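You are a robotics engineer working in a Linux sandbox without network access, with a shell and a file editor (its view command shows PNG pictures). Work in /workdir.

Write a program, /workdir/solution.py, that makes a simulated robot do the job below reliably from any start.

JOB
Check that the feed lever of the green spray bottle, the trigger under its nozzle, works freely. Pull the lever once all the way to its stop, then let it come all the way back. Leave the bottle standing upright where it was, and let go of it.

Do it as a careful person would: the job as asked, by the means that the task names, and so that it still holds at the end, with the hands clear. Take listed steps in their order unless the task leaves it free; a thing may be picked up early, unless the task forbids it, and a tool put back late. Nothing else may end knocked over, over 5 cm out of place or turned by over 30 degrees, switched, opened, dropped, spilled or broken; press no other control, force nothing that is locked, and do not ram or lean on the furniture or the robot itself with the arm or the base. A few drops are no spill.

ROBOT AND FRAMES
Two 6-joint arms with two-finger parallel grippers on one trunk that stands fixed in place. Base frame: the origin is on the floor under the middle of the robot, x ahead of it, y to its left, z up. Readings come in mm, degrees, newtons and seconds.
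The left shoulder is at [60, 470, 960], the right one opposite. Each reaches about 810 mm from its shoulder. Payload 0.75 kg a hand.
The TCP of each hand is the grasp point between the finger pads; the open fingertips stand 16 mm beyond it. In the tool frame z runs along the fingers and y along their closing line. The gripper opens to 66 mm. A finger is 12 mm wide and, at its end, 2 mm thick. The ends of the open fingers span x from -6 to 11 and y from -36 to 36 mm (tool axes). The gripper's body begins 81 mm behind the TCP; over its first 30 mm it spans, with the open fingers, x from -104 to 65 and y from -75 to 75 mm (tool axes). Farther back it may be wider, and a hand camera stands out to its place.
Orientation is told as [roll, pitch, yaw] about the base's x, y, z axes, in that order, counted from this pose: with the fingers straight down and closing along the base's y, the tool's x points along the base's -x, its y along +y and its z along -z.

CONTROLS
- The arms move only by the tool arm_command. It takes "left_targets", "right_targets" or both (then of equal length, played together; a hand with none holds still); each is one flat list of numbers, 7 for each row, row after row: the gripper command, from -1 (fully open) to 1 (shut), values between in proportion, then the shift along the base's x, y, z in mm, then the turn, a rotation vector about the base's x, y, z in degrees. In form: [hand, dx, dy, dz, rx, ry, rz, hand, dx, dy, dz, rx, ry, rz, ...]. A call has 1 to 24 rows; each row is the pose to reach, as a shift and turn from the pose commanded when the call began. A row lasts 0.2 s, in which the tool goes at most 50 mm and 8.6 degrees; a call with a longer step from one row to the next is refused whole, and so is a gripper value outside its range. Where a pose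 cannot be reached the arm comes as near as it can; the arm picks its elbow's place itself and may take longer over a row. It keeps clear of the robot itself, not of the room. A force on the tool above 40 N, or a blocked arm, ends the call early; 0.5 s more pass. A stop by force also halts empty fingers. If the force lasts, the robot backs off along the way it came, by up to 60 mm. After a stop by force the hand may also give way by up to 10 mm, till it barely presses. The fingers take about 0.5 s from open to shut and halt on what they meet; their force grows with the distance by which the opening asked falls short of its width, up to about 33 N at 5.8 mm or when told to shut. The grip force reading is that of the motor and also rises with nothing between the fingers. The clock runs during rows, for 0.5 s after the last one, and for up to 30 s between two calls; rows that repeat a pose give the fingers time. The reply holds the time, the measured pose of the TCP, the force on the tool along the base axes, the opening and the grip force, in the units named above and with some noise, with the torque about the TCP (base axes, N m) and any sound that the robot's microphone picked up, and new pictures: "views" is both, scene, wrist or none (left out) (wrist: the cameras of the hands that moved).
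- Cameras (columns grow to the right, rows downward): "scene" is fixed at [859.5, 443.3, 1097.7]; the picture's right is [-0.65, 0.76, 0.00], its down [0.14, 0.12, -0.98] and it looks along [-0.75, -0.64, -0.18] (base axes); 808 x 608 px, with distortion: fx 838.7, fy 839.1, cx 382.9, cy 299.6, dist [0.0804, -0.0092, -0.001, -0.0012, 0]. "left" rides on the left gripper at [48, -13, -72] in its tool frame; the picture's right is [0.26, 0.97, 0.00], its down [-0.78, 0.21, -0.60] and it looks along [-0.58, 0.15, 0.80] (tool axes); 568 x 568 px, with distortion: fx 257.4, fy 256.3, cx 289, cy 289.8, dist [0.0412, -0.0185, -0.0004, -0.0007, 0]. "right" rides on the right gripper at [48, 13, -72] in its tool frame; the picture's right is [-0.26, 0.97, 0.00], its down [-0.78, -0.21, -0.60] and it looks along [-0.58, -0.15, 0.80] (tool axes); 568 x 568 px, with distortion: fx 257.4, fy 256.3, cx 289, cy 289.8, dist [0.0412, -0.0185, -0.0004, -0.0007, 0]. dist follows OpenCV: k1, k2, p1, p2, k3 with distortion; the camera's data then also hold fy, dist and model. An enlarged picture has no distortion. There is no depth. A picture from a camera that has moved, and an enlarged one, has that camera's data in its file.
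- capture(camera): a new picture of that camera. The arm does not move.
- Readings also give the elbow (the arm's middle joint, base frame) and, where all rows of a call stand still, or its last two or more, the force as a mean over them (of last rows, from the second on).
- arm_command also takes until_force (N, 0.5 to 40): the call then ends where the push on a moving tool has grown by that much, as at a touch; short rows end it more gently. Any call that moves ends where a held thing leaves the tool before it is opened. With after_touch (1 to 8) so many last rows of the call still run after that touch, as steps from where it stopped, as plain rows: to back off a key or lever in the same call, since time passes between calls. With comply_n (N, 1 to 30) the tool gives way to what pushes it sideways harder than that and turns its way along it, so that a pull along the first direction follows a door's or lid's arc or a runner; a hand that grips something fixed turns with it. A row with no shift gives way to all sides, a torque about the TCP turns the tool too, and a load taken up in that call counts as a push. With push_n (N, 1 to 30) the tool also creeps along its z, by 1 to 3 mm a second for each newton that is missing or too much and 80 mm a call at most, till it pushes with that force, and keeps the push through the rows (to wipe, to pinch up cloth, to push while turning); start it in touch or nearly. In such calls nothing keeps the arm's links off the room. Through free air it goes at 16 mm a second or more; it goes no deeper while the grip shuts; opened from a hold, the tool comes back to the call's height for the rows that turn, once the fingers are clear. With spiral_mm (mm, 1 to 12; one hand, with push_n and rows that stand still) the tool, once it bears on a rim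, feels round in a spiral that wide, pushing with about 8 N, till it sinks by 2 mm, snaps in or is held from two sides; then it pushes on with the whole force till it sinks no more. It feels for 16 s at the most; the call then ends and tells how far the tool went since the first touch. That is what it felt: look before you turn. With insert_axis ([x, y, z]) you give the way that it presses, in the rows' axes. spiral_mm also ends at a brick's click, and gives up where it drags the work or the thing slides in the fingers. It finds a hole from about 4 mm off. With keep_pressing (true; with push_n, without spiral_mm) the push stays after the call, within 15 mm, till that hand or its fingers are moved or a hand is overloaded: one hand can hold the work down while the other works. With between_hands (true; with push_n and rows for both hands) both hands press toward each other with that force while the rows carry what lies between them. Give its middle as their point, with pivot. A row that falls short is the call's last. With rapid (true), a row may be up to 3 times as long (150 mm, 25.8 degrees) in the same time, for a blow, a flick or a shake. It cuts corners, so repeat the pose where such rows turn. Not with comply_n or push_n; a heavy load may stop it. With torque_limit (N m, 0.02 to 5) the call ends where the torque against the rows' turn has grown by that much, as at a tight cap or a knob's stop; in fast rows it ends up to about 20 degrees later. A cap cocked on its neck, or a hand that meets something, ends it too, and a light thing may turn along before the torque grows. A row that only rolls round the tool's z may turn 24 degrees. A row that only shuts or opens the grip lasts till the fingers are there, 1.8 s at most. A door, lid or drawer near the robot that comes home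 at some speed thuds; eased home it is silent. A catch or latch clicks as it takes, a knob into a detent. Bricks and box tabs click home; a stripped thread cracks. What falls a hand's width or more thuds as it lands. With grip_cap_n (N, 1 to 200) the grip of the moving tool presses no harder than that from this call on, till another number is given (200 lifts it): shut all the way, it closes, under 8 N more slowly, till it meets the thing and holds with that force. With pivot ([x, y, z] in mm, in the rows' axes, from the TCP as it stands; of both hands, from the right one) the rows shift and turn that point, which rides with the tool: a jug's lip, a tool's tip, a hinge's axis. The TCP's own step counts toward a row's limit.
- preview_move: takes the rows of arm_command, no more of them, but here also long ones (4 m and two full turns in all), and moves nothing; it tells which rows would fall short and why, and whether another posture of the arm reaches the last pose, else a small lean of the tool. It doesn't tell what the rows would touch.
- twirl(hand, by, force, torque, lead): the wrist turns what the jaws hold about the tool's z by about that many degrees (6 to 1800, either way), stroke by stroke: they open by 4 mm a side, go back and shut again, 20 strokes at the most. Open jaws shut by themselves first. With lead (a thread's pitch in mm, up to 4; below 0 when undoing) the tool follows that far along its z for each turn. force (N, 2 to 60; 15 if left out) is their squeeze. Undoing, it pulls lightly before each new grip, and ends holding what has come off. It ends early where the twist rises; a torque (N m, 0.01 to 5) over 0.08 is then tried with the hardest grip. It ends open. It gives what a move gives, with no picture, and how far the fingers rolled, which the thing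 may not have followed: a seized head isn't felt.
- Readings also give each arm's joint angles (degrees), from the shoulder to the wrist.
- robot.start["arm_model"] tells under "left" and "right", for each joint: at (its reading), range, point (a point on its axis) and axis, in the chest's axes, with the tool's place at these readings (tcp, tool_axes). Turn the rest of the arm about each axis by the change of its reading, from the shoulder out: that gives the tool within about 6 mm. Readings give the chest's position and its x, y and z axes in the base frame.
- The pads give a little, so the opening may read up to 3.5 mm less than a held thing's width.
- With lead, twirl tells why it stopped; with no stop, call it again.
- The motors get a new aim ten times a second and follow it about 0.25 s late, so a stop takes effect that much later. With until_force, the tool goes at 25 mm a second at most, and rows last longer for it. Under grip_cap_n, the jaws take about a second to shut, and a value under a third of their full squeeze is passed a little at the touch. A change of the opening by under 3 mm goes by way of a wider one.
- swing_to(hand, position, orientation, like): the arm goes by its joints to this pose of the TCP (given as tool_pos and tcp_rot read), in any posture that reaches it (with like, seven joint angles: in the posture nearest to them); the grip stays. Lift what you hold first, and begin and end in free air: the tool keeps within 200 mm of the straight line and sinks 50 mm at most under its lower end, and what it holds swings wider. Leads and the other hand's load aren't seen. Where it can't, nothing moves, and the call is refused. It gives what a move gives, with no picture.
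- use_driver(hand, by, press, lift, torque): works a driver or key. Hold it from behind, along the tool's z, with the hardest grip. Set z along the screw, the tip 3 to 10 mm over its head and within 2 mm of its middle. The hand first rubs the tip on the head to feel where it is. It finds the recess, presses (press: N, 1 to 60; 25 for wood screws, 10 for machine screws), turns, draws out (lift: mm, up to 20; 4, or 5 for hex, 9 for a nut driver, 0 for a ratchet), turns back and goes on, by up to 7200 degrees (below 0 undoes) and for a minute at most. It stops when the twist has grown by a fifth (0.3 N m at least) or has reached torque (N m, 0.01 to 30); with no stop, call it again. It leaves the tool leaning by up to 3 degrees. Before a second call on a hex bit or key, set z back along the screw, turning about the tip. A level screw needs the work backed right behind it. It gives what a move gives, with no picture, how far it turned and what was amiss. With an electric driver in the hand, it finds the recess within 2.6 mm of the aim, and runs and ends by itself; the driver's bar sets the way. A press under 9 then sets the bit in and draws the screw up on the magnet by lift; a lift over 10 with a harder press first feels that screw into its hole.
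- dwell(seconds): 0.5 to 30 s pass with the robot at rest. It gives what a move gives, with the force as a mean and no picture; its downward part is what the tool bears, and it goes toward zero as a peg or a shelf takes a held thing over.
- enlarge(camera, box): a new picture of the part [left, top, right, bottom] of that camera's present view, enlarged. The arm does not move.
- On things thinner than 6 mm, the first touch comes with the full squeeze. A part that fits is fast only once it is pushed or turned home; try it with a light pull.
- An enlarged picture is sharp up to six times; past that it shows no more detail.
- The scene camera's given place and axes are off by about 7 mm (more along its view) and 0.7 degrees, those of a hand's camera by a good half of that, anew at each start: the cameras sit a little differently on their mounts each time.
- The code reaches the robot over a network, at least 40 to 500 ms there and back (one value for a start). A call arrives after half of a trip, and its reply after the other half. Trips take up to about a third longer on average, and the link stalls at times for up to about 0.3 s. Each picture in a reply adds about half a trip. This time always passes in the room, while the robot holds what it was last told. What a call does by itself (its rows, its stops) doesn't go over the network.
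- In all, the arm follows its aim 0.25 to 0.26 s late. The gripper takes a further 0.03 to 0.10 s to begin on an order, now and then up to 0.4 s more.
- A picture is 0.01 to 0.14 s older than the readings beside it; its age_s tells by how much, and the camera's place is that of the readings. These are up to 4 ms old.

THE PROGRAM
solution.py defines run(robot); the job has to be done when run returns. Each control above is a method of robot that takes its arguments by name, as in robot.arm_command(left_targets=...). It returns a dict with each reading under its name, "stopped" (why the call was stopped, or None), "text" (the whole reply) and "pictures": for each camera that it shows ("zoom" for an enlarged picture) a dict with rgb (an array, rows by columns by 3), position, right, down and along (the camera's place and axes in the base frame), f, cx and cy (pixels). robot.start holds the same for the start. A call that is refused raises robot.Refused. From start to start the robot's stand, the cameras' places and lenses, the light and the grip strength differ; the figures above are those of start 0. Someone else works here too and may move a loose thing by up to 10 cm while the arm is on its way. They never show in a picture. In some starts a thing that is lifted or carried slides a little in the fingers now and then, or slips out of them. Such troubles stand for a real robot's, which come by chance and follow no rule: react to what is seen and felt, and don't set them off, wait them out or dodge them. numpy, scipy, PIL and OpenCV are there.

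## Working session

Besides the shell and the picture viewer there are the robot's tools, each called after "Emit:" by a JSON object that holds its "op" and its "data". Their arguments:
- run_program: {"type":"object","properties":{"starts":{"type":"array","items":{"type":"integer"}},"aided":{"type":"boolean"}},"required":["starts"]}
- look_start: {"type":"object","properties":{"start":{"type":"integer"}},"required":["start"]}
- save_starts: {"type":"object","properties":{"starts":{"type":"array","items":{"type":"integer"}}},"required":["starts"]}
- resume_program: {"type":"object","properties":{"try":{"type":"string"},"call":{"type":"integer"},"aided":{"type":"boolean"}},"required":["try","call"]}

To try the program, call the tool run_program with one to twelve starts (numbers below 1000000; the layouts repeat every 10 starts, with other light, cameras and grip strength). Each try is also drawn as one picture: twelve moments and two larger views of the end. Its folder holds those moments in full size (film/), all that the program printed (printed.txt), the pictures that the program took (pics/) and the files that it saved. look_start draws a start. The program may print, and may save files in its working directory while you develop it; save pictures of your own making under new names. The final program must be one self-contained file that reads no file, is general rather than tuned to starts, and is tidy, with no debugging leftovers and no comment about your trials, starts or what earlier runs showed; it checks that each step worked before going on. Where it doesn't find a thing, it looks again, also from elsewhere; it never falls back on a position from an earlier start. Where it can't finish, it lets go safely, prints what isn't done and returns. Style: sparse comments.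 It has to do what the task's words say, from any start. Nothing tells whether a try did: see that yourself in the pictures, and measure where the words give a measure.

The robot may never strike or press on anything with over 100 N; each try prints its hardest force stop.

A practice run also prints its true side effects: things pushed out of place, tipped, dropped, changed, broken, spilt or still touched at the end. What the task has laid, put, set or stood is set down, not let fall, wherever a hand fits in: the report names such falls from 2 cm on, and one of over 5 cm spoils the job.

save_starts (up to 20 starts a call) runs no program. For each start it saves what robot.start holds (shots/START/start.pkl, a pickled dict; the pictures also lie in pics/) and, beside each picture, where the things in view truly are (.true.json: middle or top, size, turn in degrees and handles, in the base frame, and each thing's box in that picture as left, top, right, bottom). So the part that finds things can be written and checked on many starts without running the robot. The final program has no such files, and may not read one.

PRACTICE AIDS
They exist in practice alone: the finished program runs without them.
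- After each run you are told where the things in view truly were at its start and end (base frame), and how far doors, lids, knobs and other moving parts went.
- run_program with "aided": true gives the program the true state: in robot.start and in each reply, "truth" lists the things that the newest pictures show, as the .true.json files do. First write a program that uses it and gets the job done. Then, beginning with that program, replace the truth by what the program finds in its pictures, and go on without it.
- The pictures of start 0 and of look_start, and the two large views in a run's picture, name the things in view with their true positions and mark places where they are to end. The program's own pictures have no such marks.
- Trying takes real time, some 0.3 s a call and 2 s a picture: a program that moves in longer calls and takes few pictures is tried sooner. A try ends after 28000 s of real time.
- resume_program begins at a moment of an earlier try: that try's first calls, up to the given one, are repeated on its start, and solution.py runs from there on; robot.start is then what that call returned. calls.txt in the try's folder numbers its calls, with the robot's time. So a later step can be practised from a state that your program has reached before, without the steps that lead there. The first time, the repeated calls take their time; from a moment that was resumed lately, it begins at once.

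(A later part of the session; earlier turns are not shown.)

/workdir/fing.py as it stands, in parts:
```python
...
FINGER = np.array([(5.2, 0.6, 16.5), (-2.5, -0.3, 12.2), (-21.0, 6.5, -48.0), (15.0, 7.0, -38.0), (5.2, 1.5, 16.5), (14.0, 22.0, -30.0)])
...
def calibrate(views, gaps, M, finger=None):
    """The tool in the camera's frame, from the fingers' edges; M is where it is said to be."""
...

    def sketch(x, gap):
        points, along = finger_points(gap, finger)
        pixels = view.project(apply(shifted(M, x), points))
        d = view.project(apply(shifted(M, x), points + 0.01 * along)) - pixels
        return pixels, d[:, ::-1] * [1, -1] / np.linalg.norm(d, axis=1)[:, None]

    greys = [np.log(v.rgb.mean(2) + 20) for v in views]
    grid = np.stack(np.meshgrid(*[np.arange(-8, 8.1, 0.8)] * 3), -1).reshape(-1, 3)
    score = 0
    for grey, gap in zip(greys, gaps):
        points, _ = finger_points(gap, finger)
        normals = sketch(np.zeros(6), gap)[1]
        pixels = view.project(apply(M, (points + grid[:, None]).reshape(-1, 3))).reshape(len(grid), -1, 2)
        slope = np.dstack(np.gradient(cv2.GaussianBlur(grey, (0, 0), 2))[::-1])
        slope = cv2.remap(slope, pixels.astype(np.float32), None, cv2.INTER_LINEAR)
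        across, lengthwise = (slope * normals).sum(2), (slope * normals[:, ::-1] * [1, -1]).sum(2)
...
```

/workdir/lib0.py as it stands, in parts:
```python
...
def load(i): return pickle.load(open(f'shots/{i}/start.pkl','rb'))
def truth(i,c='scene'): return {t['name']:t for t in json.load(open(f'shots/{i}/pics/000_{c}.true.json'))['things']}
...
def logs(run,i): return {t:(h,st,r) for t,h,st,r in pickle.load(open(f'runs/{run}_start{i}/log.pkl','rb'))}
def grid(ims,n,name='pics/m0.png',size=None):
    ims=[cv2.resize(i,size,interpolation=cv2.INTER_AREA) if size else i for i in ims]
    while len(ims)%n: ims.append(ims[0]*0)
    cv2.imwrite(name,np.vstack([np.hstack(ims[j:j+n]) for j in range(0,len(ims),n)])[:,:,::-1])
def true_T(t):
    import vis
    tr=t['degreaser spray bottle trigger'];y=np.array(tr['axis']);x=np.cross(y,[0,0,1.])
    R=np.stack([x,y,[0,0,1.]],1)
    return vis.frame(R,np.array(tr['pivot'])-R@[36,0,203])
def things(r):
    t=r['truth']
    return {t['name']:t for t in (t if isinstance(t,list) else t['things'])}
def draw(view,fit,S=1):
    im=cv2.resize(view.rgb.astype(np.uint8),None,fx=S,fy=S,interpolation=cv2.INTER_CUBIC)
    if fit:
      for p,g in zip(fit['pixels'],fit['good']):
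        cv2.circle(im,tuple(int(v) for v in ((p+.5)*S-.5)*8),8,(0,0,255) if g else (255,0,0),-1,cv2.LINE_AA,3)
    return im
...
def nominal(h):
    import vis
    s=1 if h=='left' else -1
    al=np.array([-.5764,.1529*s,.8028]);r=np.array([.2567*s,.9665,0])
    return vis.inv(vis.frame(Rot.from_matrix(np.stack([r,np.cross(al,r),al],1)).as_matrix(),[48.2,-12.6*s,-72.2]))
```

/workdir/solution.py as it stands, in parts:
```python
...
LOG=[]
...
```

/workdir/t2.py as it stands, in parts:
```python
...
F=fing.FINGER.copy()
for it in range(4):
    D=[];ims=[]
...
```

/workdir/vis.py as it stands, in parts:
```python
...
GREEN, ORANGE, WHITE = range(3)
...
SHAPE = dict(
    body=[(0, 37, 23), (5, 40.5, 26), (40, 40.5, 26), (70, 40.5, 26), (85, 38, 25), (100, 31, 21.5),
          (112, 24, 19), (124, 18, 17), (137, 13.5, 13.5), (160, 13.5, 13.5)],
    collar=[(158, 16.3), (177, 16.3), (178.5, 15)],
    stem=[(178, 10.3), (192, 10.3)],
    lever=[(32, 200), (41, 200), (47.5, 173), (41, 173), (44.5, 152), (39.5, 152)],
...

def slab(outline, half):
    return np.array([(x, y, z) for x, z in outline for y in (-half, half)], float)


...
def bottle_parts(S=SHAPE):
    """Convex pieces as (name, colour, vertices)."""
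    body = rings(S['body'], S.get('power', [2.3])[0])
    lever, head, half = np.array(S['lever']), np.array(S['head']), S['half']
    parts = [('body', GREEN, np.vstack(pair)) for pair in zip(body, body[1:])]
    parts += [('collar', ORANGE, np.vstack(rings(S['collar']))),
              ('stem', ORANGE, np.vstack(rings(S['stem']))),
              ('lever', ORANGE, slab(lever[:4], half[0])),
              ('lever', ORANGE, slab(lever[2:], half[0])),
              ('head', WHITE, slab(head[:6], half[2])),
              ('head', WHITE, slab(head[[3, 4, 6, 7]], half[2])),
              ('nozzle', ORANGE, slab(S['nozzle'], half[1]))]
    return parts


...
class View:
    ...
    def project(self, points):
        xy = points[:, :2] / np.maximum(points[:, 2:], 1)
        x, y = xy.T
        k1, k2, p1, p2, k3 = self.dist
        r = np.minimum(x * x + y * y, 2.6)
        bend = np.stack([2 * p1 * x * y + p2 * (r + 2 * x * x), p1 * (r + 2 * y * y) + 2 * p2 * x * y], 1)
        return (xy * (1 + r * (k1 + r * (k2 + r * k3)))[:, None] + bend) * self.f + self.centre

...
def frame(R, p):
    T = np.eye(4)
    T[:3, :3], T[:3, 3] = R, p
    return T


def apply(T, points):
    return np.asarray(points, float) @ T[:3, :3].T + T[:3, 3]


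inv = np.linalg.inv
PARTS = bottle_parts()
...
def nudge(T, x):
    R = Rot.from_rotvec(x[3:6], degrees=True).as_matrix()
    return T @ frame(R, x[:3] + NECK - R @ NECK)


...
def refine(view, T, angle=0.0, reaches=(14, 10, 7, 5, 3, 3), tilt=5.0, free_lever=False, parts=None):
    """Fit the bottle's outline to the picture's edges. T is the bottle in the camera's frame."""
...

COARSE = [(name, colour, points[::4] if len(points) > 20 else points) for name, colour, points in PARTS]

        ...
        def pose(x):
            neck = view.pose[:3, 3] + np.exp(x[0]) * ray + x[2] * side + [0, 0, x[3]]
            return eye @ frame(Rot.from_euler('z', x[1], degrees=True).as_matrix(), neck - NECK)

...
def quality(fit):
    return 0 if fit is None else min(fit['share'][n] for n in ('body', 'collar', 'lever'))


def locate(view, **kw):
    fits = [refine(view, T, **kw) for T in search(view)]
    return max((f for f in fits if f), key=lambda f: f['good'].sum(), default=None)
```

View /workdir/pics/m0.png

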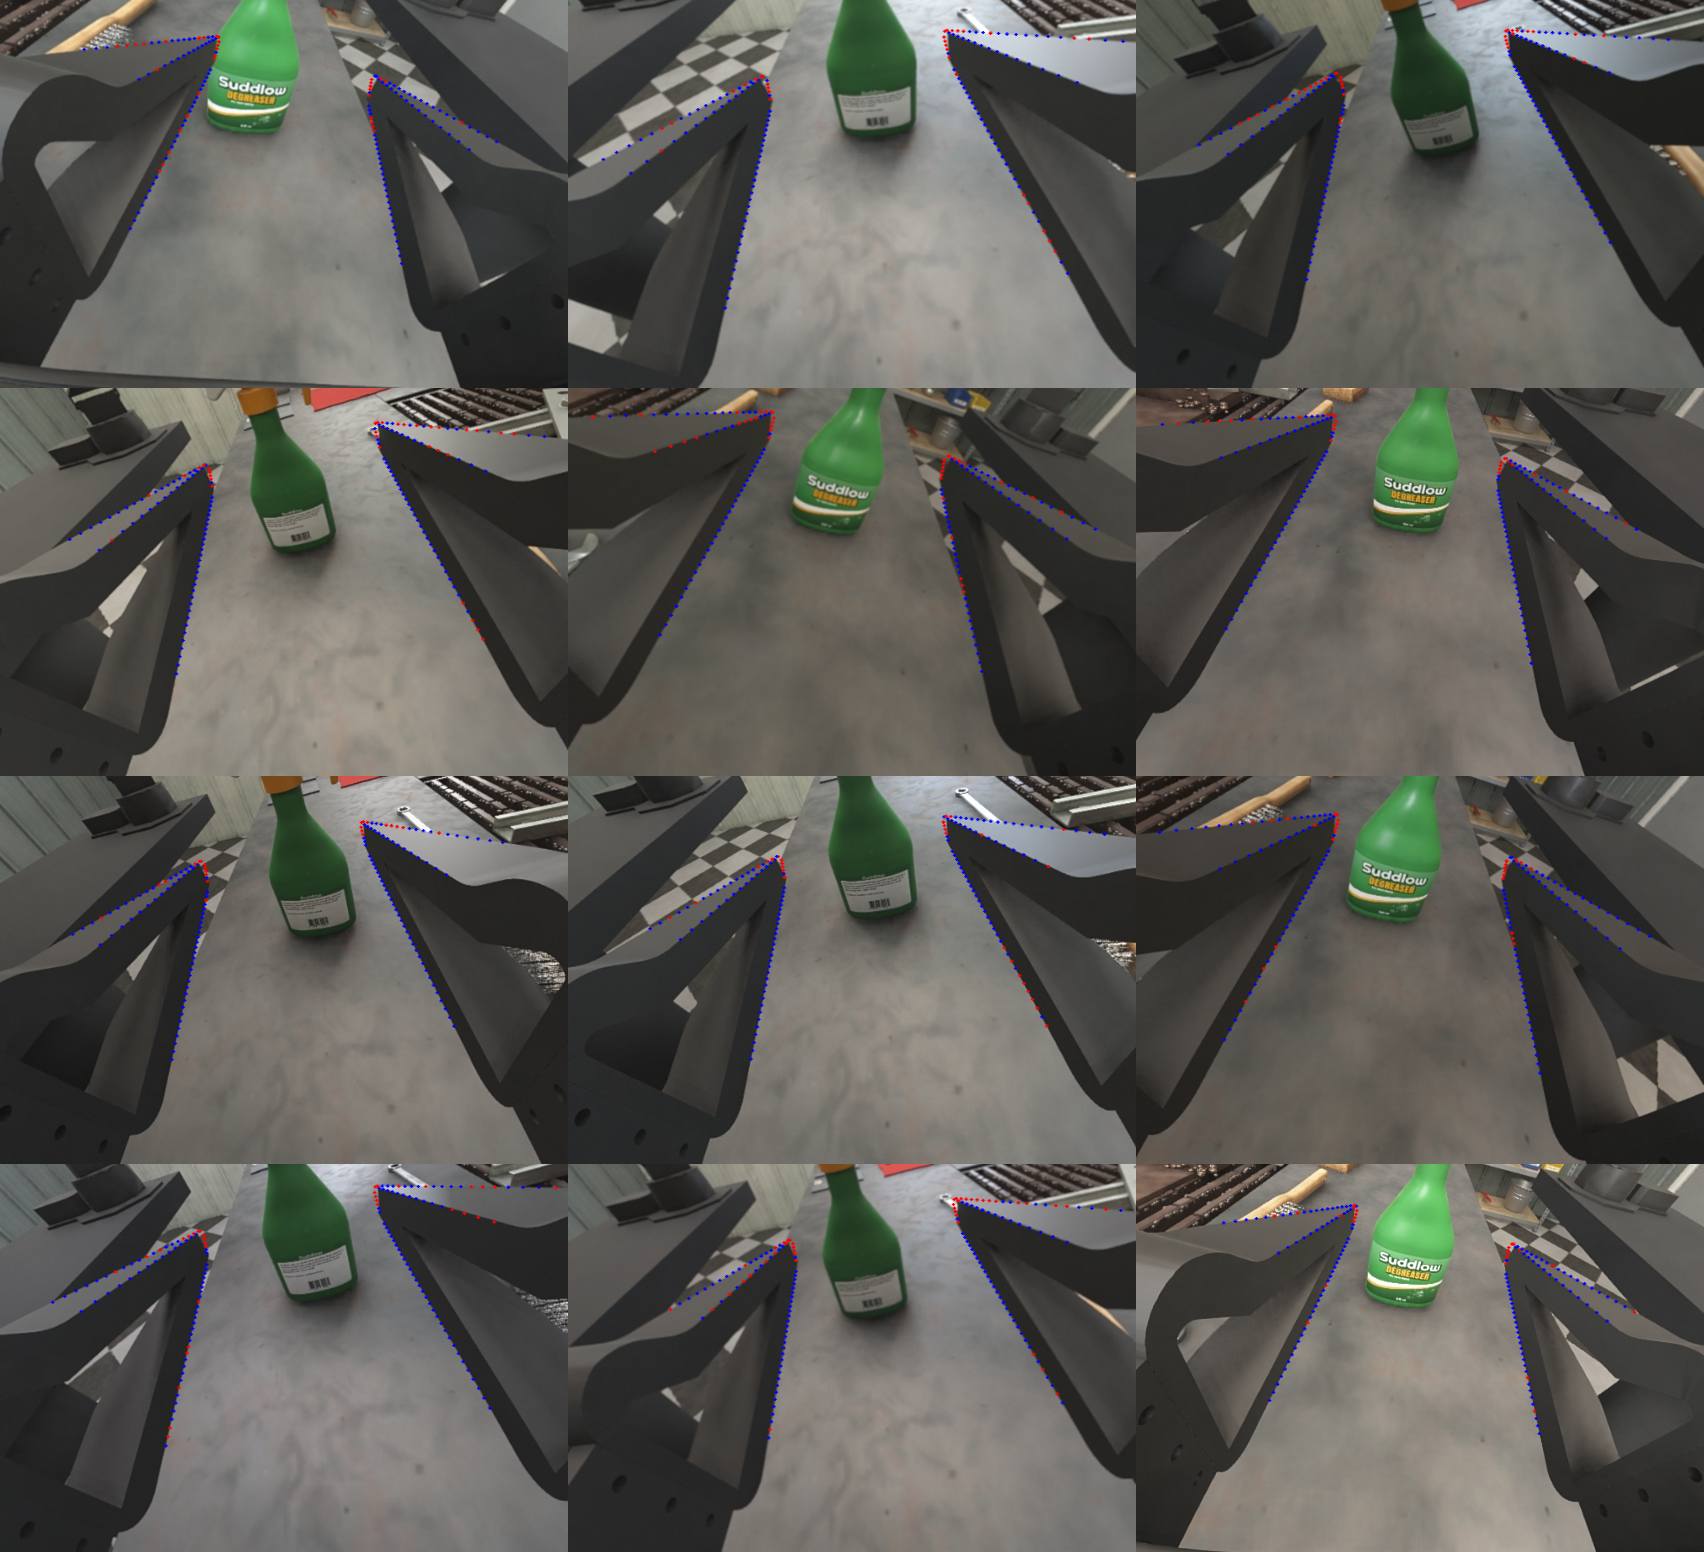

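```bash
cd /workdir; sed -i 's/^FINGER = .*/FINGER = np.array([(8.2, 0, 16.2), (-1.7, -0.2, 16.2), (-25.1, 6.3, -48.0), (18.2, 5.9, -38.0), (8.2, 1.8, 16.2), (17.2, 21.9, -29.7)])/; s/np.arange(-8, 8.1, 0.8)/np.arange(-11, 11.1, 0.9)/' fing.py; sed -i 's/range(4)/range(3)/; s/it==3/it==2/; s/^            print(.   .*$//' t2.py; python3 t2.py
```

```text
[[8.3, -0.06, 15.62], [-1.42, -0.2, 15.39], [-24.72, 6.23, -48.0], [18.21, 5.83, -38.0], [8.33, 1.76, 15.62], [17.21, 21.59, -29.7]] 0.13355802913832882
[[8.29, -0.06, 16.01], [-1.43, -0.19, 15.81], [-24.82, 6.25, -48.0], [18.28, 5.86, -37.99], [8.32, 1.79, 16.01], [17.32, 21.65, -29.7]] 0.12830562939806156
1 left 0.86 [-2.04  3.33  5.94 -0.02  0.02  0.13] [66.1, 42.9, 23.1, 66.1, 66.1, 66.0]
2 right 0.79 [ 4.31 -0.07 -7.09 -0.08  0.02 -0.06] [65.8, 42.9, 23.0, 65.8, 65.8, 65.3]
3 right 0.78 [ 1.89 -0.77  0.18  0.13 -0.07 -0.05] [66.1, 43.1, 23.1, 66.1, 66.1, 65.8]
4 right 0.81 [ 0.43  0.71 -1.19 -0.08  0.09 -0.05] [66.0, 42.9, 23.3, 66.0, 66.0, 65.9]
5 left 0.76 [ 4.93 -0.25 -2.15 -0.09  0.08 -0.21] [65.7, 43.0, 23.0, 65.7, 65.7, 65.7]
6 left 0.87 [ 1.84 -2.68  0.53  0.3   0.32  0.08] [65.8, 43.1, 23.1, 65.8, 65.8, 65.9]
7 right 0.87 [-3.72 -3.96  1.35  0.06 -0.18 -0.08] [66.0, 43.1, 23.1, 66.0, 66.0, 66.1]
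8 right 0.86 [-2.31  1.05  0.41 -0.06 -0.15  0.24] [66.2, 43.2, 23.2, 66.2, 66.2, 65.8]
9 left 0.84 [-0.07 -0.7  -3.64  0.02  0.07  0.15] [66.0, 42.9, 22.9, 66.0, 66.0, 66.1]
10 right 0.81 [ 5.23  0.84 -1.84 -0.01 -0.34  0.01] [65.9, 43.3, 23.0, 65.9, 65.9, 66.1]
11 right 0.75 [-2.26  5.44  2.33 -0.08 -0.2  -0.26] [65.9, 43.1, 23.1, 65.9, 65.9, 65.2]
12 left 0.86 [-3.25  4.25  4.75  0.03  0.08  0.02] [65.7, 43.1, 23.1, 65.7, 65.7, 66.0]
[[8.29, -0.06, 15.91], [-1.43, -0.19, 15.71], [-24.78, 6.24, -48.0], [18.26, 5.84, -37.99], [8.32, 1.77, 15.9], [17.3, 21.63, -29.7]] 0.12839723816238088
```

```bash
cd /workdir; sed -i 's/^FINGER = .*/FINGER = np.array([(8.3, -0.06, 15.9), (-1.45, -0.19, 15.8), (-24.8, 6.24, -48), (18.26, 5.84, -38), (8.3, 1.77, 15.9), (17.3, 21.63, -29.7)])/' fing.py
cat >> fing.py <<'E'


def hide_fingers(view, M, gap):
    solid = np.vstack([FINGER, [(-25, 24, -48), (19, 24, -42)]])
    for side in (-1, 1):
        pixels = view.project(apply(M, (solid + [0, gap / 2, 0]) * [1, side, 1]))
        cv2.fillConvexPoly(view.hidden, cv2.convexHull(pixels.round().astype(np.int32)), 1)
    view.hidden = cv2.dilate(view.hidden, np.ones((7, 7)))
E
python3 - <<'E'
import re
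s=open('vis.py').read()
s=s.replace('''def slab(outline, half):
    return np.array([(x, y, z) for x, z in outline for y in (-half, half)], float)
''','''def slab(outline, half, rounding):
    ball = np.array([p for p in np.ndindex(3, 3, 3) if p != (1, 1, 1)]) - 1.0
    ball *= rounding / np.linalg.norm(ball, axis=1)[:, None]
    return np.vstack([ball + (x, y, z) for x, z in outline for y in (-half, half)])
''')
s=s.replace("slab(lever[:4], half[0])","slab(lever[:4], *half[0])").replace("slab(lever[2:], half[0])","slab(lever[2:], *half[0])")
s=s.replace("slab(head[:6], half[2])","slab(head[:7], *half[2])").replace("slab(head[[3, 4, 6, 7]], half[2])","slab(head[5:], *half[2])").replace("slab(S['nozzle'], half[1])","slab(S['nozzle'], *half[1])")
s=re.sub(r"    lever=\[.*\n    nozzle=.*\n    head=.*\n    half=.*\n",'''    lever=[(33, 200), (40, 200), (46.3, 173), (42.2, 173), (43.3, 153.2), (40.7, 153.2)],
    nozzle=[(45, 205.5), (57.5, 205.5), (57.5, 218.5), (45, 218.5)],
    head=[(42, 201), (42, 219), (-20, 216), (-27, 212), (8, 193), (-31, 204), (-22, 191), (-38.5, 181), (-35, 179)],
    half=[(5.8, 1.2), (6.5, 1.5), (9, 3)],
''',s)
s=s.replace("COARSE = [(name, colour, points[::4] if len(points) > 20 else points) for name, colour, points in PARTS]","COARSE = [(name, colour, points[::4] if colour == GREEN or name in ('collar', 'stem') else points[::5])\n          for name, colour, points in PARTS]")
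s=s.replace("(0, 37, 23), (5, 40.5, 26), (40, 40.5, 26), (70, 40.5, 26), (85, 38, 25), (100, 31, 21.5),\n          (112, 24, 19), (124, 18, 17), (137, 13.5, 13.5), (160, 13.5, 13.5)","(0, 37, 23), (5, 40.5, 26), (30, 40.5, 26), (68, 40.5, 26), (78, 40, 25.5), (88, 37, 24.5), (100, 31, 21.5),\n          (112, 24, 19), (122, 19, 17), (131, 15, 15), (139, 13.5, 13.5), (160, 13.5, 13.5)")
open('vis.py','w').write(s)
E
cat > ba.py <<'E'
from lib0 import *
import vis,fing,time,os,sys
np.set_printoptions(precision=2,suppress=True,linewidth=150)
V=[]
for i in range(1,13):
    L=logs('003',i);h=L['b'][0];tags=['b','start','a','c']
    M=fing.calibrate([vis.View(L[t][2]['pictures'][h]) for t in tags],[L[t][1][h+'_finger_gap'] for t in tags],nominal(h))[0]
    for t in 'bcdef':
        v=vis.View(L[t][2]['pictures'][h]);fing.hide_fingers(v,M,66);V.append([f'{i}{t}',v,true_T(things(L[t][2]))])
    V.append([f'{i}z',vis.View(L['zoom'][2]['pictures']['zoom']),true_T(things(L['start'][2]))])
for i in range(20): V.append([f'{i}s',vis.View(load(i)['pictures']['scene']),true_T(truth(i))])
if os.path.exists('ba_init.pkl'): init=pickle.load(open('ba_init.pkl','rb'))
else:
    init={}
    for n,v,_ in V:
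        f=vis.locate(v) if n[-1]!='z' else vis.refine(v,vis.inv(v.pose)@_,reaches=(40,30,20,14,10,7,5,3))
        init[n]=f['T'];print(n,round(vis.quality(f),2),end='; ')
    pickle.dump(init,open('ba_init.pkl','wb'))
S0={k:np.array(v,float) for k,v in vis.SHAPE.items()};S0.setdefault('power',np.array([2.3]))
keys=[k for k in S0 if k!='hinge']
def unpack(z):
    S=dict(S0);o=0
    for k in keys: S[k]=z[o:o+S0[k].size].reshape(S0[k].shape);o+=S0[k].size
    return S
z0=np.concatenate([S0[k].ravel() for k in keys]);z=z0.copy()
W={k:np.full(S0[k].shape,3.) for k in keys}
W['body'][1:,0]=1e4;W['body'][0,0]=1e3;W['stem'][:,0]=1e4;W['lever'][:2,1]=1e4;W['nozzle'][[0,3],0]=1e4;W['collar'][0,0]=1e6;W['body'][0,0]=3
wp=np.concatenate([W[k].ravel() for k in keys])
for it in range(7):
    parts=vis.bottle_parts(unpack(z));offs=np.cumsum([0]+[len(p[2]) for p in parts])
    VV=lambda z:np.vstack([p[2] for p in vis.bottle_parts(unpack(z))])
    V0=VV(z);dV=np.stack([(VV(z+1e-4*e)-V0)/1e-4 for e in np.eye(len(z))],-1)
    H=np.diag(wp);g=wp*(z-z0);rs=[];out=[]
    for n,v,Tt in V:
        f=vis.refine(v,init[n],reaches=(5,3),parts=parts,tilt=5 if n[-1] in 'bcdef' else 1);init[n]=T=f['T']
        ref,nrm,e,names=f['data'];k,a,b=ref[:,:3].astype(int).T;t=ref[:,3:]
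        P=V0[offs[k]+a]*(1-t)+V0[offs[k]+b]*t;dP=dV[offs[k]+a]*(1-t[...,None])+dV[offs[k]+b]*t[...,None]
        res=lambda T,P:((v.project(vis.apply(T,P))-e)*nrm).sum(1)
        r=res(T,P)
        JP=np.stack([(res(T,P+1e-3*u)-r)/1e-3 for u in np.eye(3)],1);Js=np.einsum('ni,nik->nk',JP,dP)
        Jx=np.stack([(res(vis.nudge(T,1e-3*u),P)-r)/1e-3 for u in np.eye(6)],1)
        w=1/(1+(r/.8)**2)**2
        A=Jx.T@(Jx*w[:,None])+1e-3*np.eye(6);B=Jx.T@(Js*w[:,None]);gx=Jx.T@(w*r)
        H=H+Js.T@(Js*w[:,None])-B.T@np.linalg.solve(A,B);g=g+Js.T@(w*r)-B.T@np.linalg.solve(A,gx)
        rs.append(np.abs(r))
        E=vis.inv(Tt)@v.pose@T;out.append((n,np.r_[vis.apply(E,vis.NECK)-vis.NECK,Rot.from_matrix(E[:3,:3]).as_rotvec(degrees=True),vis.quality(f),np.linalg.norm(vis.apply(T,vis.NECK))/np.linalg.norm(vis.apply(Tt,vis.NECK)-v.pose[:3,3])]))
    c=np.zeros(len(z));c[0]=1;H+=1e5*np.outer(c,c);g+=1e5*c*z[0]
    z=z-np.linalg.solve(H,g);print(it,np.median(np.concatenate(rs)))
for k,v in unpack(z).items(): print('   ',k,'=',v.round(1).tolist(),',')
pickle.dump(unpack(z),open('shape.pkl','wb'))
pickle.dump(init,open('ba_init.pkl','wb'))
o=np.array([e for n,e in out if n[-1]=='s']);print(o.mean(0),o[:,-1].mean(),o.std(0),o[:,6].min())
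for n,e in out:
    if n[:-1] in('1','2','7'):print(n,e)
P=vis.bottle_parts(unpack(z));A=np.vstack([p[2] for p in P]);print(A.min(0),A.max(0))
E
time python3 ba.py
```

```text
1b 0.86; 1c 0.69; 1d 0.43; 1e 0.9; 1f 0.83; 1z 0.47; 2b 0.84; 2c 0.66; 2d 0.59; 2e 0.7; 2f 0.55; 2z 0.36; 3b 0.77; 3c 0.61; 3d 0.46; 3e 0.7; 3f 0.68; 3z 0.37; 4b 0.72; 4c 0.56; 4d 0.59; 4e 0.72; 4f 0.75; 4z 0.49; 5b 0.44; 5c 0.63; 5d 0.66; 5e 0.86; 5f 0.85; 5z 0.45; 6b 0.95; 6c 0.55; 6d 0.55; 6e 0.88; 6f 0.89; 6z 0.64; 7b 0.7; 7c 0.63; 7d 0.42; 7e 0.76; 7f 0.68; 7z 0.43; 8b 0.64; 8c 0.51; 8d 0.57; 8e 0.74; 8f 0.66; 8z 0.33; 9b 0.76; 9c 0.51; 9d 0.46; 9e 0.88; 9f 0.89; 9z 0.45; 10b 0.85; 10c 0.82; 10d 0.59; 10e 0.81; 10f 0.7; 10z 0.43; 11b 0.71; 11c 0.65; 11d 0.7; 11e 0.76; 11f 0.66; 11z 0.5; 12b 0.77; 12c 0.61; 12d 0.41; 12e 0.87; 12f 0.88; 12z 0.7; 0s 0.54; 1s 0.56; 2s 0.62; 3s 0.58; 4s 0.56; 5s 0.41; 6s 0.37; 7s 0.54; 8s 0.58; 9s 0.57; 10s 0.5; 11s 0.45; 12s 0.92; 13s 0.48; 14s 0.52; 15s 0.59; 16s 0.56; 17s 0.54; 18s 0.56; 19s 0.54; 0 0.5917586241840576
1 0.4397164937627456
2 0.3489117408070955
3 0.30191054843264753
4 0.2705249082205129
5 0.2503014433944694
6 0.23932487203223807
    body = [[-0.0, 39.1, 24.2], [5.0, 40.4, 26.3], [30.0, 40.3, 26.0], [68.0, 40.5, 26.1], [78.0, 39.5, 25.2], [88.0, 35.6, 22.7], [100.0, 29.4, 18.8], [112.0, 23.5, 18.5], [122.0, 18.5, 17.4], [131.0, 14.0, 14.3], [139.0, 13.2, 13.3], [160.0, 13.3, 13.5]] ,
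    collar = [[158.0, 16.3], [175.5, 16.4], [176.3, 15.6]] ,
    stem = [[178.0, 10.8], [192.0, 10.8]] ,
    lever = [[30.6, 200.0], [37.3, 200.0], [44.7, 170.3], [40.9, 172.4], [42.1, 152.7], [40.0, 152.4]] ,
    nozzle = [[45.0, 202.7], [56.1, 202.8], [56.1, 215.3], [45.0, 215.2]] ,
    head = [[40.8, 200.2], [40.6, 216.6], [-20.5, 213.2], [-26.2, 210.2], [12.0, 191.8], [-29.7, 205.1], [-20.5, 189.9], [-36.3, 181.0], [-33.6, 178.6]] ,
    half = [[5.0, 2.0], [6.3, 1.6], [8.8, 3.3]] ,
    hinge = [36.0, 203.0] ,
    power = [2.6] ,
[ 2.92  4.99  6.39  0.13 -0.16  0.05  0.89  0.99] 0.9867748476557944 [7.86 7.12 4.64 0.39 0.25 0.61 0.07 0.02] 0.75
1b [30.49 12.97 22.38 -2.56  1.83  7.13  0.92  0.92]
1c [24.92 12.17 20.5  -3.18  2.27  5.35  0.94  0.89]
1d [21.1  11.85 18.88 -3.41  2.65  5.29  0.95  0.86]
1e [24.88 26.66 -0.56 -1.78  3.87  6.21  0.91  0.97]
1f [20.39 22.55  0.36 -2.26  4.25  5.68  0.94  0.96]
1z [ 0.33 -5.72 14.3   0.27 -0.07  0.09  0.95  0.98]
2b [ 19.78 -17.48  26.02   1.73   7.61  -5.3    0.93   0.9 ]
2c [ 18.15 -18.    22.6    2.32   7.86  -2.77   0.83   0.86]
2d [ 16.54 -18.32  21.07   2.59   8.    -1.96   0.8    0.81]
2e [ 18.39 -27.18  14.91   6.15   6.07  -3.51   0.75   0.93]
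2f [ 14.3  -23.89  14.41   6.49   6.09  -2.86   0.73   0.91]
2z [ 9.03 13.51  3.38  0.65  0.3   0.4   0.94  0.97]
7b [  5.64   0.87 -14.05  -3.28  -0.06  -5.04   0.98   1.02]
7c [  2.63   1.27 -11.06  -3.01  -0.02  -4.5    0.89   1.03]
7d [ 0.23  1.65 -9.03 -2.72  0.   -4.39  0.84  1.04]
7e [-12.24   0.6  -20.87  -3.58   3.21  -0.36   0.81   1.  ]
7f [-12.46   0.41 -17.73  -3.36   3.17  -0.46   0.75   1.01]
7z [22.66 10.39 11.1  -0.34  0.19 -0.15  0.98  0.95]
1s [ 0.66 -7.27 15.01 -0.09 -0.3   0.09  0.87  0.98]
2s [10.53 15.25  4.59  0.75  0.13  0.48  0.97  0.97]
7s [22.41 10.19 11.14 -0.31  0.07 -0.13  0.9   0.95]
[-40.5  -26.34  -0.  ] [ 57.68  26.34 219.82]
real	1m53.645s
user	2m12.245s
sys	0m5.263s
```

```bash
cd /workdir; sed -i "s/^z0=np.concatenate/if os.path.exists('shape.pkl'): S0=pickle.load(open('shape.pkl','rb'))\nz0=np.concatenate/; s/np.full(S0\[k\].shape,3.)/np.full(S0[k].shape,1.)/; s/range(7)/range(10)/" ba.py
cat >> ba.py <<'E'
VD={n:v for n,v,_ in V};rat=[]
for i in range(1,13):
    a,b=f'{i}b',f'{i}d'
    rat.append(np.linalg.norm(vis.inv(init[a])[:3,3]-vis.inv(init[b])[:3,3])/np.linalg.norm(VD[a].pose[:3,3]-VD[b].pose[:3,3]))
print('motion ratio',np.mean(rat).round(4),np.std(rat).round(4))
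ims=[]
for n in ['1d','2d','7f','12z','6z','7z']:
    f=vis.refine(VD[n],init[n],reaches=(3,),parts=P);ims.append(cv2.resize(draw(VD[n],f,2),(640,640)) if n[-1]!='z' else draw(VD[n],f,1)[:,80:-80])
grid(ims,3,size=(640,640))
E
time python3 ba.py
```

```text
0 0.23383642577788377
1 0.22433021403378473
2 0.22047735602907276
3 0.21970765775134163
4 0.220466755687008
5 0.2207146666610129
6 0.22053922860522096
7 0.22047820987061492
8 0.2194403340587405
9 0.2193119926362016
    body = [[0.0, 39.6, 24.4], [5.0, 40.4, 25.3], [30.0, 40.2, 26.0], [68.0, 40.4, 25.9], [78.0, 39.3, 25.0], [88.0, 35.3, 22.7], [100.0, 29.3, 18.7], [112.0, 23.3, 18.4], [122.0, 18.4, 17.4], [131.0, 13.9, 14.3], [139.0, 13.2, 13.2], [160.0, 13.2, 13.5]] ,
    collar = [[158.0, 16.2], [175.2, 16.3], [175.8, 15.9]] ,
    stem = [[178.0, 10.8], [192.0, 10.8]] ,
    lever = [[30.1, 200.0], [36.9, 200.0], [44.3, 170.0], [40.5, 172.2], [41.7, 152.5], [39.7, 152.3]] ,
    nozzle = [[45.0, 202.4], [55.5, 202.4], [55.4, 214.7], [45.0, 214.7]] ,
    head = [[40.2, 200.1], [40.0, 215.8], [-20.6, 212.5], [-25.2, 210.1], [13.5, 191.7], [-29.0, 205.4], [-19.0, 190.0], [-35.8, 180.9], [-33.0, 178.5]] ,
    half = [[5.0, 2.0], [6.2, 1.7], [8.7, 3.5]] ,
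    hinge = [36.0, 203.0] ,
    power = [2.6] ,
[ 3.97  5.58  7.26  0.1  -0.05 -0.05  0.92  0.98] 0.9837790384800649 [8.38 7.38 4.58 0.34 0.27 0.66 0.05 0.02] 0.8
1b [30.46 14.42 22.71 -3.11  1.89  7.96  0.87  0.92]
1c [24.96 13.23 20.86 -3.72  2.33  5.31  0.96  0.89]
1d [21.15 12.65 19.24 -3.75  2.69  5.31  0.94  0.85]
1e [24.18 27.4  -0.21 -2.05  3.63  6.34  0.93  0.97]
1f [19.88 23.12  0.78 -2.49  4.03  5.8   0.95  0.96]
1z [ 1.62 -8.83 16.12  0.51  0.05  0.54  0.95  0.97]
2b [ 19.82 -19.15  26.48   2.43   7.63  -5.41   0.89   0.9 ]
2c [ 18.22 -19.08  22.98   2.8    7.88  -2.78   0.81   0.86]
2d [ 16.61 -19.06  21.42   2.93   8.01  -2.18   0.85   0.81]
2e [ 17.77 -27.86  15.17   6.56   5.68  -3.67   0.74   0.93]
2f [ 13.82 -24.43  14.7    6.75   5.82  -3.02   0.79   0.9 ]
2z [11.09 16.04  5.28  0.58  0.39  0.14  0.95  0.97]
7b [  5.78  -0.62 -13.39  -2.61   0.03  -4.08   0.98   1.01]
7c [  2.78   0.05 -10.35  -2.42   0.07  -4.28   0.9    1.02]
7d [ 0.4   0.7  -8.38 -2.3   0.09 -4.03  0.84  1.03]
7e [-12.69  -0.17 -20.42  -3.18   2.95  -0.61   0.82   0.99]
7f [-12.77  -0.22 -17.23  -3.     2.99  -0.59   0.79   1.01]
7z [25.96 11.56 12.36 -0.34  0.2  -0.14  1.    0.94]
1s [ 1.01 -7.79 15.64  0.33 -0.07  0.79  0.93  0.98]
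2s [11.22 16.06  5.41  0.56  0.31 -0.01  0.96  0.97]
7s [25.23 11.17 12.21 -0.22  0.06 -0.09  0.9   0.95]
[-40.37 -26.02   0.  ] [ 57.14  26.02 219.27]
motion ratio 0.9907 0.0061
real	0m47.489s
user	1m13.135s
sys	0m5.376s
```

View /workdir/pics/m0.png

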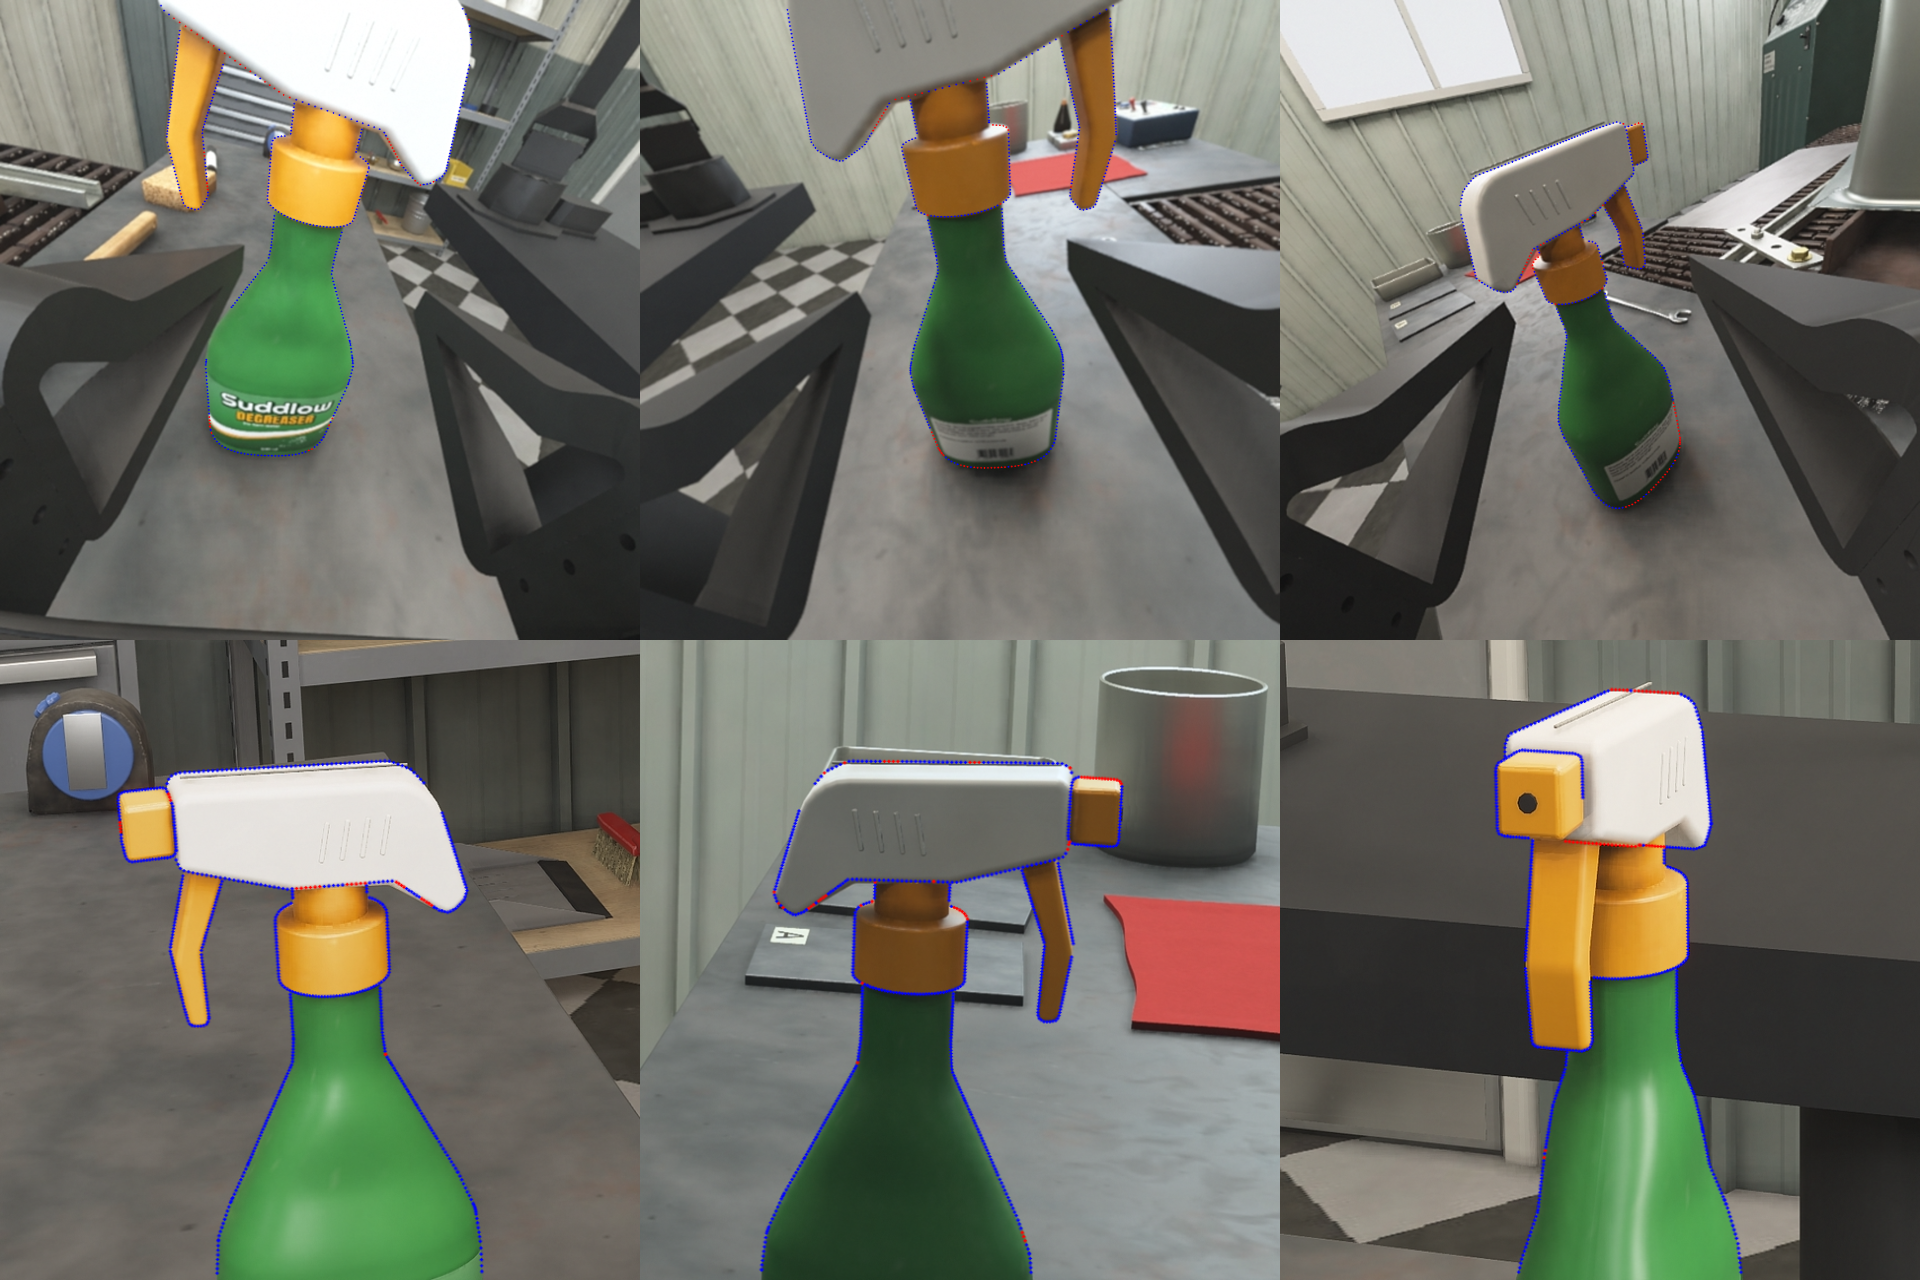

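```bash
cd /workdir; cat > arm.py <<'E'
JOINTS = [0, 1, 3, 4, 5, 6]


def chain(model, angles):
    """The tool's pose and the Jacobian (mm and degrees per degree) in the chest's frame."""
    T, hinges = np.eye(4), []
    for j, angle in zip(JOINTS, angles):
        axis, point = np.array(model['axis'][j]), np.array(model['point'][j])
        hinges.append((T[:3, :3] @ axis, apply(T, point)))
        R = Rot.from_rotvec(axis * (angle - model['at'][j]), degrees=True).as_matrix()
        T = T @ frame(R, point - R @ point)
    T = T @ frame(np.array(model['tool_axes']).T, model['tcp'])
    return T, np.stack([np.r_[np.radians(np.cross(a, T[:3, 3] - p)), a] for a, p in hinges], 1)


def twist(A, B):
    """Shift and turn, in base axes, that take pose A to pose B."""
    return np.r_[B[:3, 3] - A[:3, 3], Rot.from_matrix(B[:3, :3] @ A[:3, :3].T).as_rotvec(degrees=True)]


def moved(T, step):
    return frame(Rot.from_rotvec(step[3:], degrees=True).as_matrix() @ T[:3, :3], T[:3, 3] + step[:3])
E
cat vis.py arm.py > solution.py; cat >> solution.py <<'E'
import pickle
np.set_printoptions(precision=2,suppress=True,linewidth=190)
def tool(r,h):
    return frame(Rot.from_euler('xyz',r[h+'_tcp_rot'],degrees=True).as_matrix()@np.diag([-1.,1,-1]),r[h+'_tool_pos'])
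def run(robot):
    st=robot.start;h='left'
    t=st['truth'];t={t['name']:t for t in (t if isinstance(t,list) else t['things'])}
    pv=np.array(t['degreaser spray bottle trigger']['pivot'])
    S=dict(cmd=tool(st,h),r=st);LOG=[]
    def go(step,n,g=-1,tag=''):
        s=np.linspace(0,1,n+1)[1:];s=s*s*(3-2*s)
        rows=np.c_[np.full(n,g),s[:,None]*step]
        r=robot.arm_command(**{h+'_targets':rows.ravel().tolist()},views='none')
        J=chain(st['arm_model'][h],np.array(r[h+'_joint angles'])[JOINTS])[1]
        S['cmd']=moved(S['cmd'],step)
        dq=np.linalg.solve(J,twist(tool(S['r'],h),tool(r,h)));lag=np.linalg.solve(J,twist(tool(r,h),S['cmd']))
        S['r']=r
        LOG.append((step,dq,lag))
        return r
    z=np.array([0,-1.,0]);x=np.array([0,0,1.]);R=np.stack([x,np.cross(z,x),z],1)
    go(twist(S['cmd'],frame(R,pv+[-22,220,20])),24)
    go(twist(S['cmd'],frame(R,pv+[-22,140,-15])),8)
    for ax in (1,0,2,3,4,5):
        for s in (1,-1,1,-1):
            go(np.eye(6)[ax]*s*(25 if ax<3 else 5),6)
    pickle.dump(LOG,open('log.pkl','wb'))
    r=robot.dwell(seconds=3);print('creep',twist(tool(S['r'],h),tool(r,h)))
    for gaps in ([65],[64],[63,62,61,60],[56.5],[55,54,53,52,51,50,49,48,47,46],[47,48,49,50,51,52,53,54],[66]):
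        t0=r['time_s']
        r=robot.arm_command(**{h+'_targets':[v for g in gaps for v in (1-g/33,0,0,0,0,0,0)]},views='none')
        print(gaps,round(r['time_s']-t0,1),r[h+'_finger_gap'])
    for gaps in ([65,64,63,62,61,60,59,58,57,56],[57,58,59,60,61,62,63,64]):
        t0=r['time_s']
        r=robot.arm_command(**{h+'_targets':[v for i,g in enumerate(gaps) for v in (1-g/33,(i+1)*.5,0,0,0,0,0)]},views='none')
        print('moving',gaps,round(r['time_s']-t0,1),r[h+'_finger_gap'])
E
```

```text
(no output)
```

Emit:
{"op": "run_program", "data": {"starts": [1,2,6], "aided": true}}

```text
start 1: the program ran to its end; ended at 70 s after 36 calls; force stops 0; side effects: none; picture: runs/004_start1/film.png
truly, at the start (base frame, mm): degreaser spray bottle trigger middle [549.0, 0.0, 960.0], turned to -0.0 degrees (shut 0.0, open 20.0); degreaser spray bottle middle [518.0, 0.0, 892.0], turned 180.0 degrees; spanner middle [680.0, 170.0, 784.0], turned -84.0 degrees; wire brush middle [675.0, -119.0, 794.0], turned 83.0 degrees
truly, at the end (base frame, mm): degreaser spray bottle trigger middle [549.0, 0.0, 960.0], turned to -0.0 degrees (shut 0.0, open 20.0); degreaser spray bottle middle [518.0, 0.0, 892.0], turned 180.0 degrees; spanner middle [680.0, 170.0, 784.0], turned -84.0 degrees; wire brush middle [675.0, -119.0, 794.0], turned 83.0 degrees; near left strap middle [877.0, 84.0, 805.0], turned to 0.0 degrees (shut 0.0, open 50.0); near left strap nut middle [892.0, 107.0, 812.0], turned -90.0 degrees
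truly, parts that move: degreaser spray bottle trigger turns from 0 (shut) to 20 (open) degrees: -0 at the start, -0 to -0 on the way, -0 at the end; near left strap turns from 0 (shut) to 50 (open) degrees: 0 at the start, 0 to 0 on the way, 0 at the end
creep [ 0.7  -0.2   0.1  -0.06 -0.11 -0.1 ]
[65] 0.7 66.1
[64] 0.8 66.1
[63, 62, 61, 60] 1.9 60.1
[56.5] 1.2 56.2
[55, 54, 53, 52, 51, 50, 49, 48, 47, 46] 3.7 46.3
[47, 48, 49, 50, 51, 52, 53, 54] 2.6 54.2
[66] 1.0 65.8
moving [65, 64, 63, 62, 61, 60, 59, 58, 57, 56] 2.6 60.0
moving [57, 58, 59, 60, 61, 62, 63, 64] 2.1 62.9

start 2: the program ran to its end; ended at 72 s after 36 calls; force stops 0; side effects: none; picture: runs/004_start2/film.png
truly, at the start (base frame, mm): degreaser spray bottle trigger middle [599.0, 0.0, 960.0], turned to -0.0 degrees (shut 0.0, open 20.0); degreaser spray bottle middle [568.0, 0.0, 892.0], turned 180.0 degrees
truly, at the end (base frame, mm): degreaser spray bottle trigger middle [599.0, 0.0, 960.0], turned to -0.0 degrees (shut 0.0, open 20.0); degreaser spray bottle middle [568.0, 0.0, 892.0], turned 180.0 degrees; spanner middle [730.0, 170.0, 784.0], turned -84.0 degrees; wire brush middle [725.0, -119.0, 794.0], turned 83.0 degrees; near left strap middle [927.0, 84.0, 805.0], turned to 0.0 degrees (shut 0.0, open 50.0); near left strap nut middle [942.0, 107.0, 812.0], turned -90.0 degrees
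truly, parts that move: degreaser spray bottle trigger turns from 0 (shut) to 20 (open) degrees: -0 at the start, -0 to -0 on the way, -0 at the end; near left strap turns from 0 (shut) to 50 (open) degrees: 0 at the start, 0 to 0 on the way, 0 at the end
creep [ 0.4   0.    0.1   0.09 -0.11 -0.2 ]
[65] 0.8 66.1
[64] 0.9 66.1
[63, 62, 61, 60] 1.4 59.9
[56.5] 1.3 56.2
[55, 54, 53, 52, 51, 50, 49, 48, 47, 46] 3.2 46.0
[47, 48, 49, 50, 51, 52, 53, 54] 2.2 54.0
[66] 1.5 65.9
moving [65, 64, 63, 62, 61, 60, 59, 58, 57, 56] 3.1 55.8
moving [57, 58, 59, 60, 61, 62, 63, 64] 2.2 63.5

start 6: the program ran to its end; ended at 81 s after 36 calls; force stops 0; side effects: none; picture: runs/004_start6/film.png
truly, at the start (base frame, mm): degreaser spray bottle trigger middle [549.0, 50.0, 960.0], turned to -0.0 degrees (shut 0.0, open 20.0); degreaser spray bottle middle [519.0, 50.0, 892.0], turned 180.0 degrees; spanner middle [680.0, 220.0, 784.0], turned -84.0 degrees
truly, at the end (base frame, mm): degreaser spray bottle trigger middle [549.0, 50.0, 960.0], turned to -0.0 degrees (shut 0.0, open 20.0); degreaser spray bottle middle [519.0, 50.0, 892.0], turned 180.0 degrees; spanner middle [680.0, 220.0, 784.0], turned -84.0 degrees; wire brush middle [675.0, -69.0, 794.0], turned 83.0 degrees; near left strap middle [877.0, 134.0, 805.0], turned to 0.0 degrees (shut 0.0, open 50.0); near left strap nut middle [892.0, 157.0, 812.0], turned -90.0 degrees
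truly, parts that move: degreaser spray bottle trigger turns from 0 (shut) to 20 (open) degrees: -0 at the start, -0 to -0 on the way, -0 at the end; near left strap turns from 0 (shut) to 50 (open) degrees: 0 at the start, 0 to 0 on the way, 0 at the end
creep [ 0.7   0.2  -0.7   0.01 -0.2  -0.1 ]
[65] 1.1 65.8
[64] 1.0 65.8
[63, 62, 61, 60] 2.1 60.1
[56.5] 1.6 56.0
[55, 54, 53, 52, 51, 50, 49, 48, 47, 46] 4.1 46.3
[47, 48, 49, 50, 51, 52, 53, 54] 3.0 54.2
[66] 1.3 66.0
moving [65, 64, 63, 62, 61, 60, 59, 58, 57, 56] 3.4 55.8
moving [57, 58, 59, 60, 61, 62, 63, 64] 2.6 63.5
```

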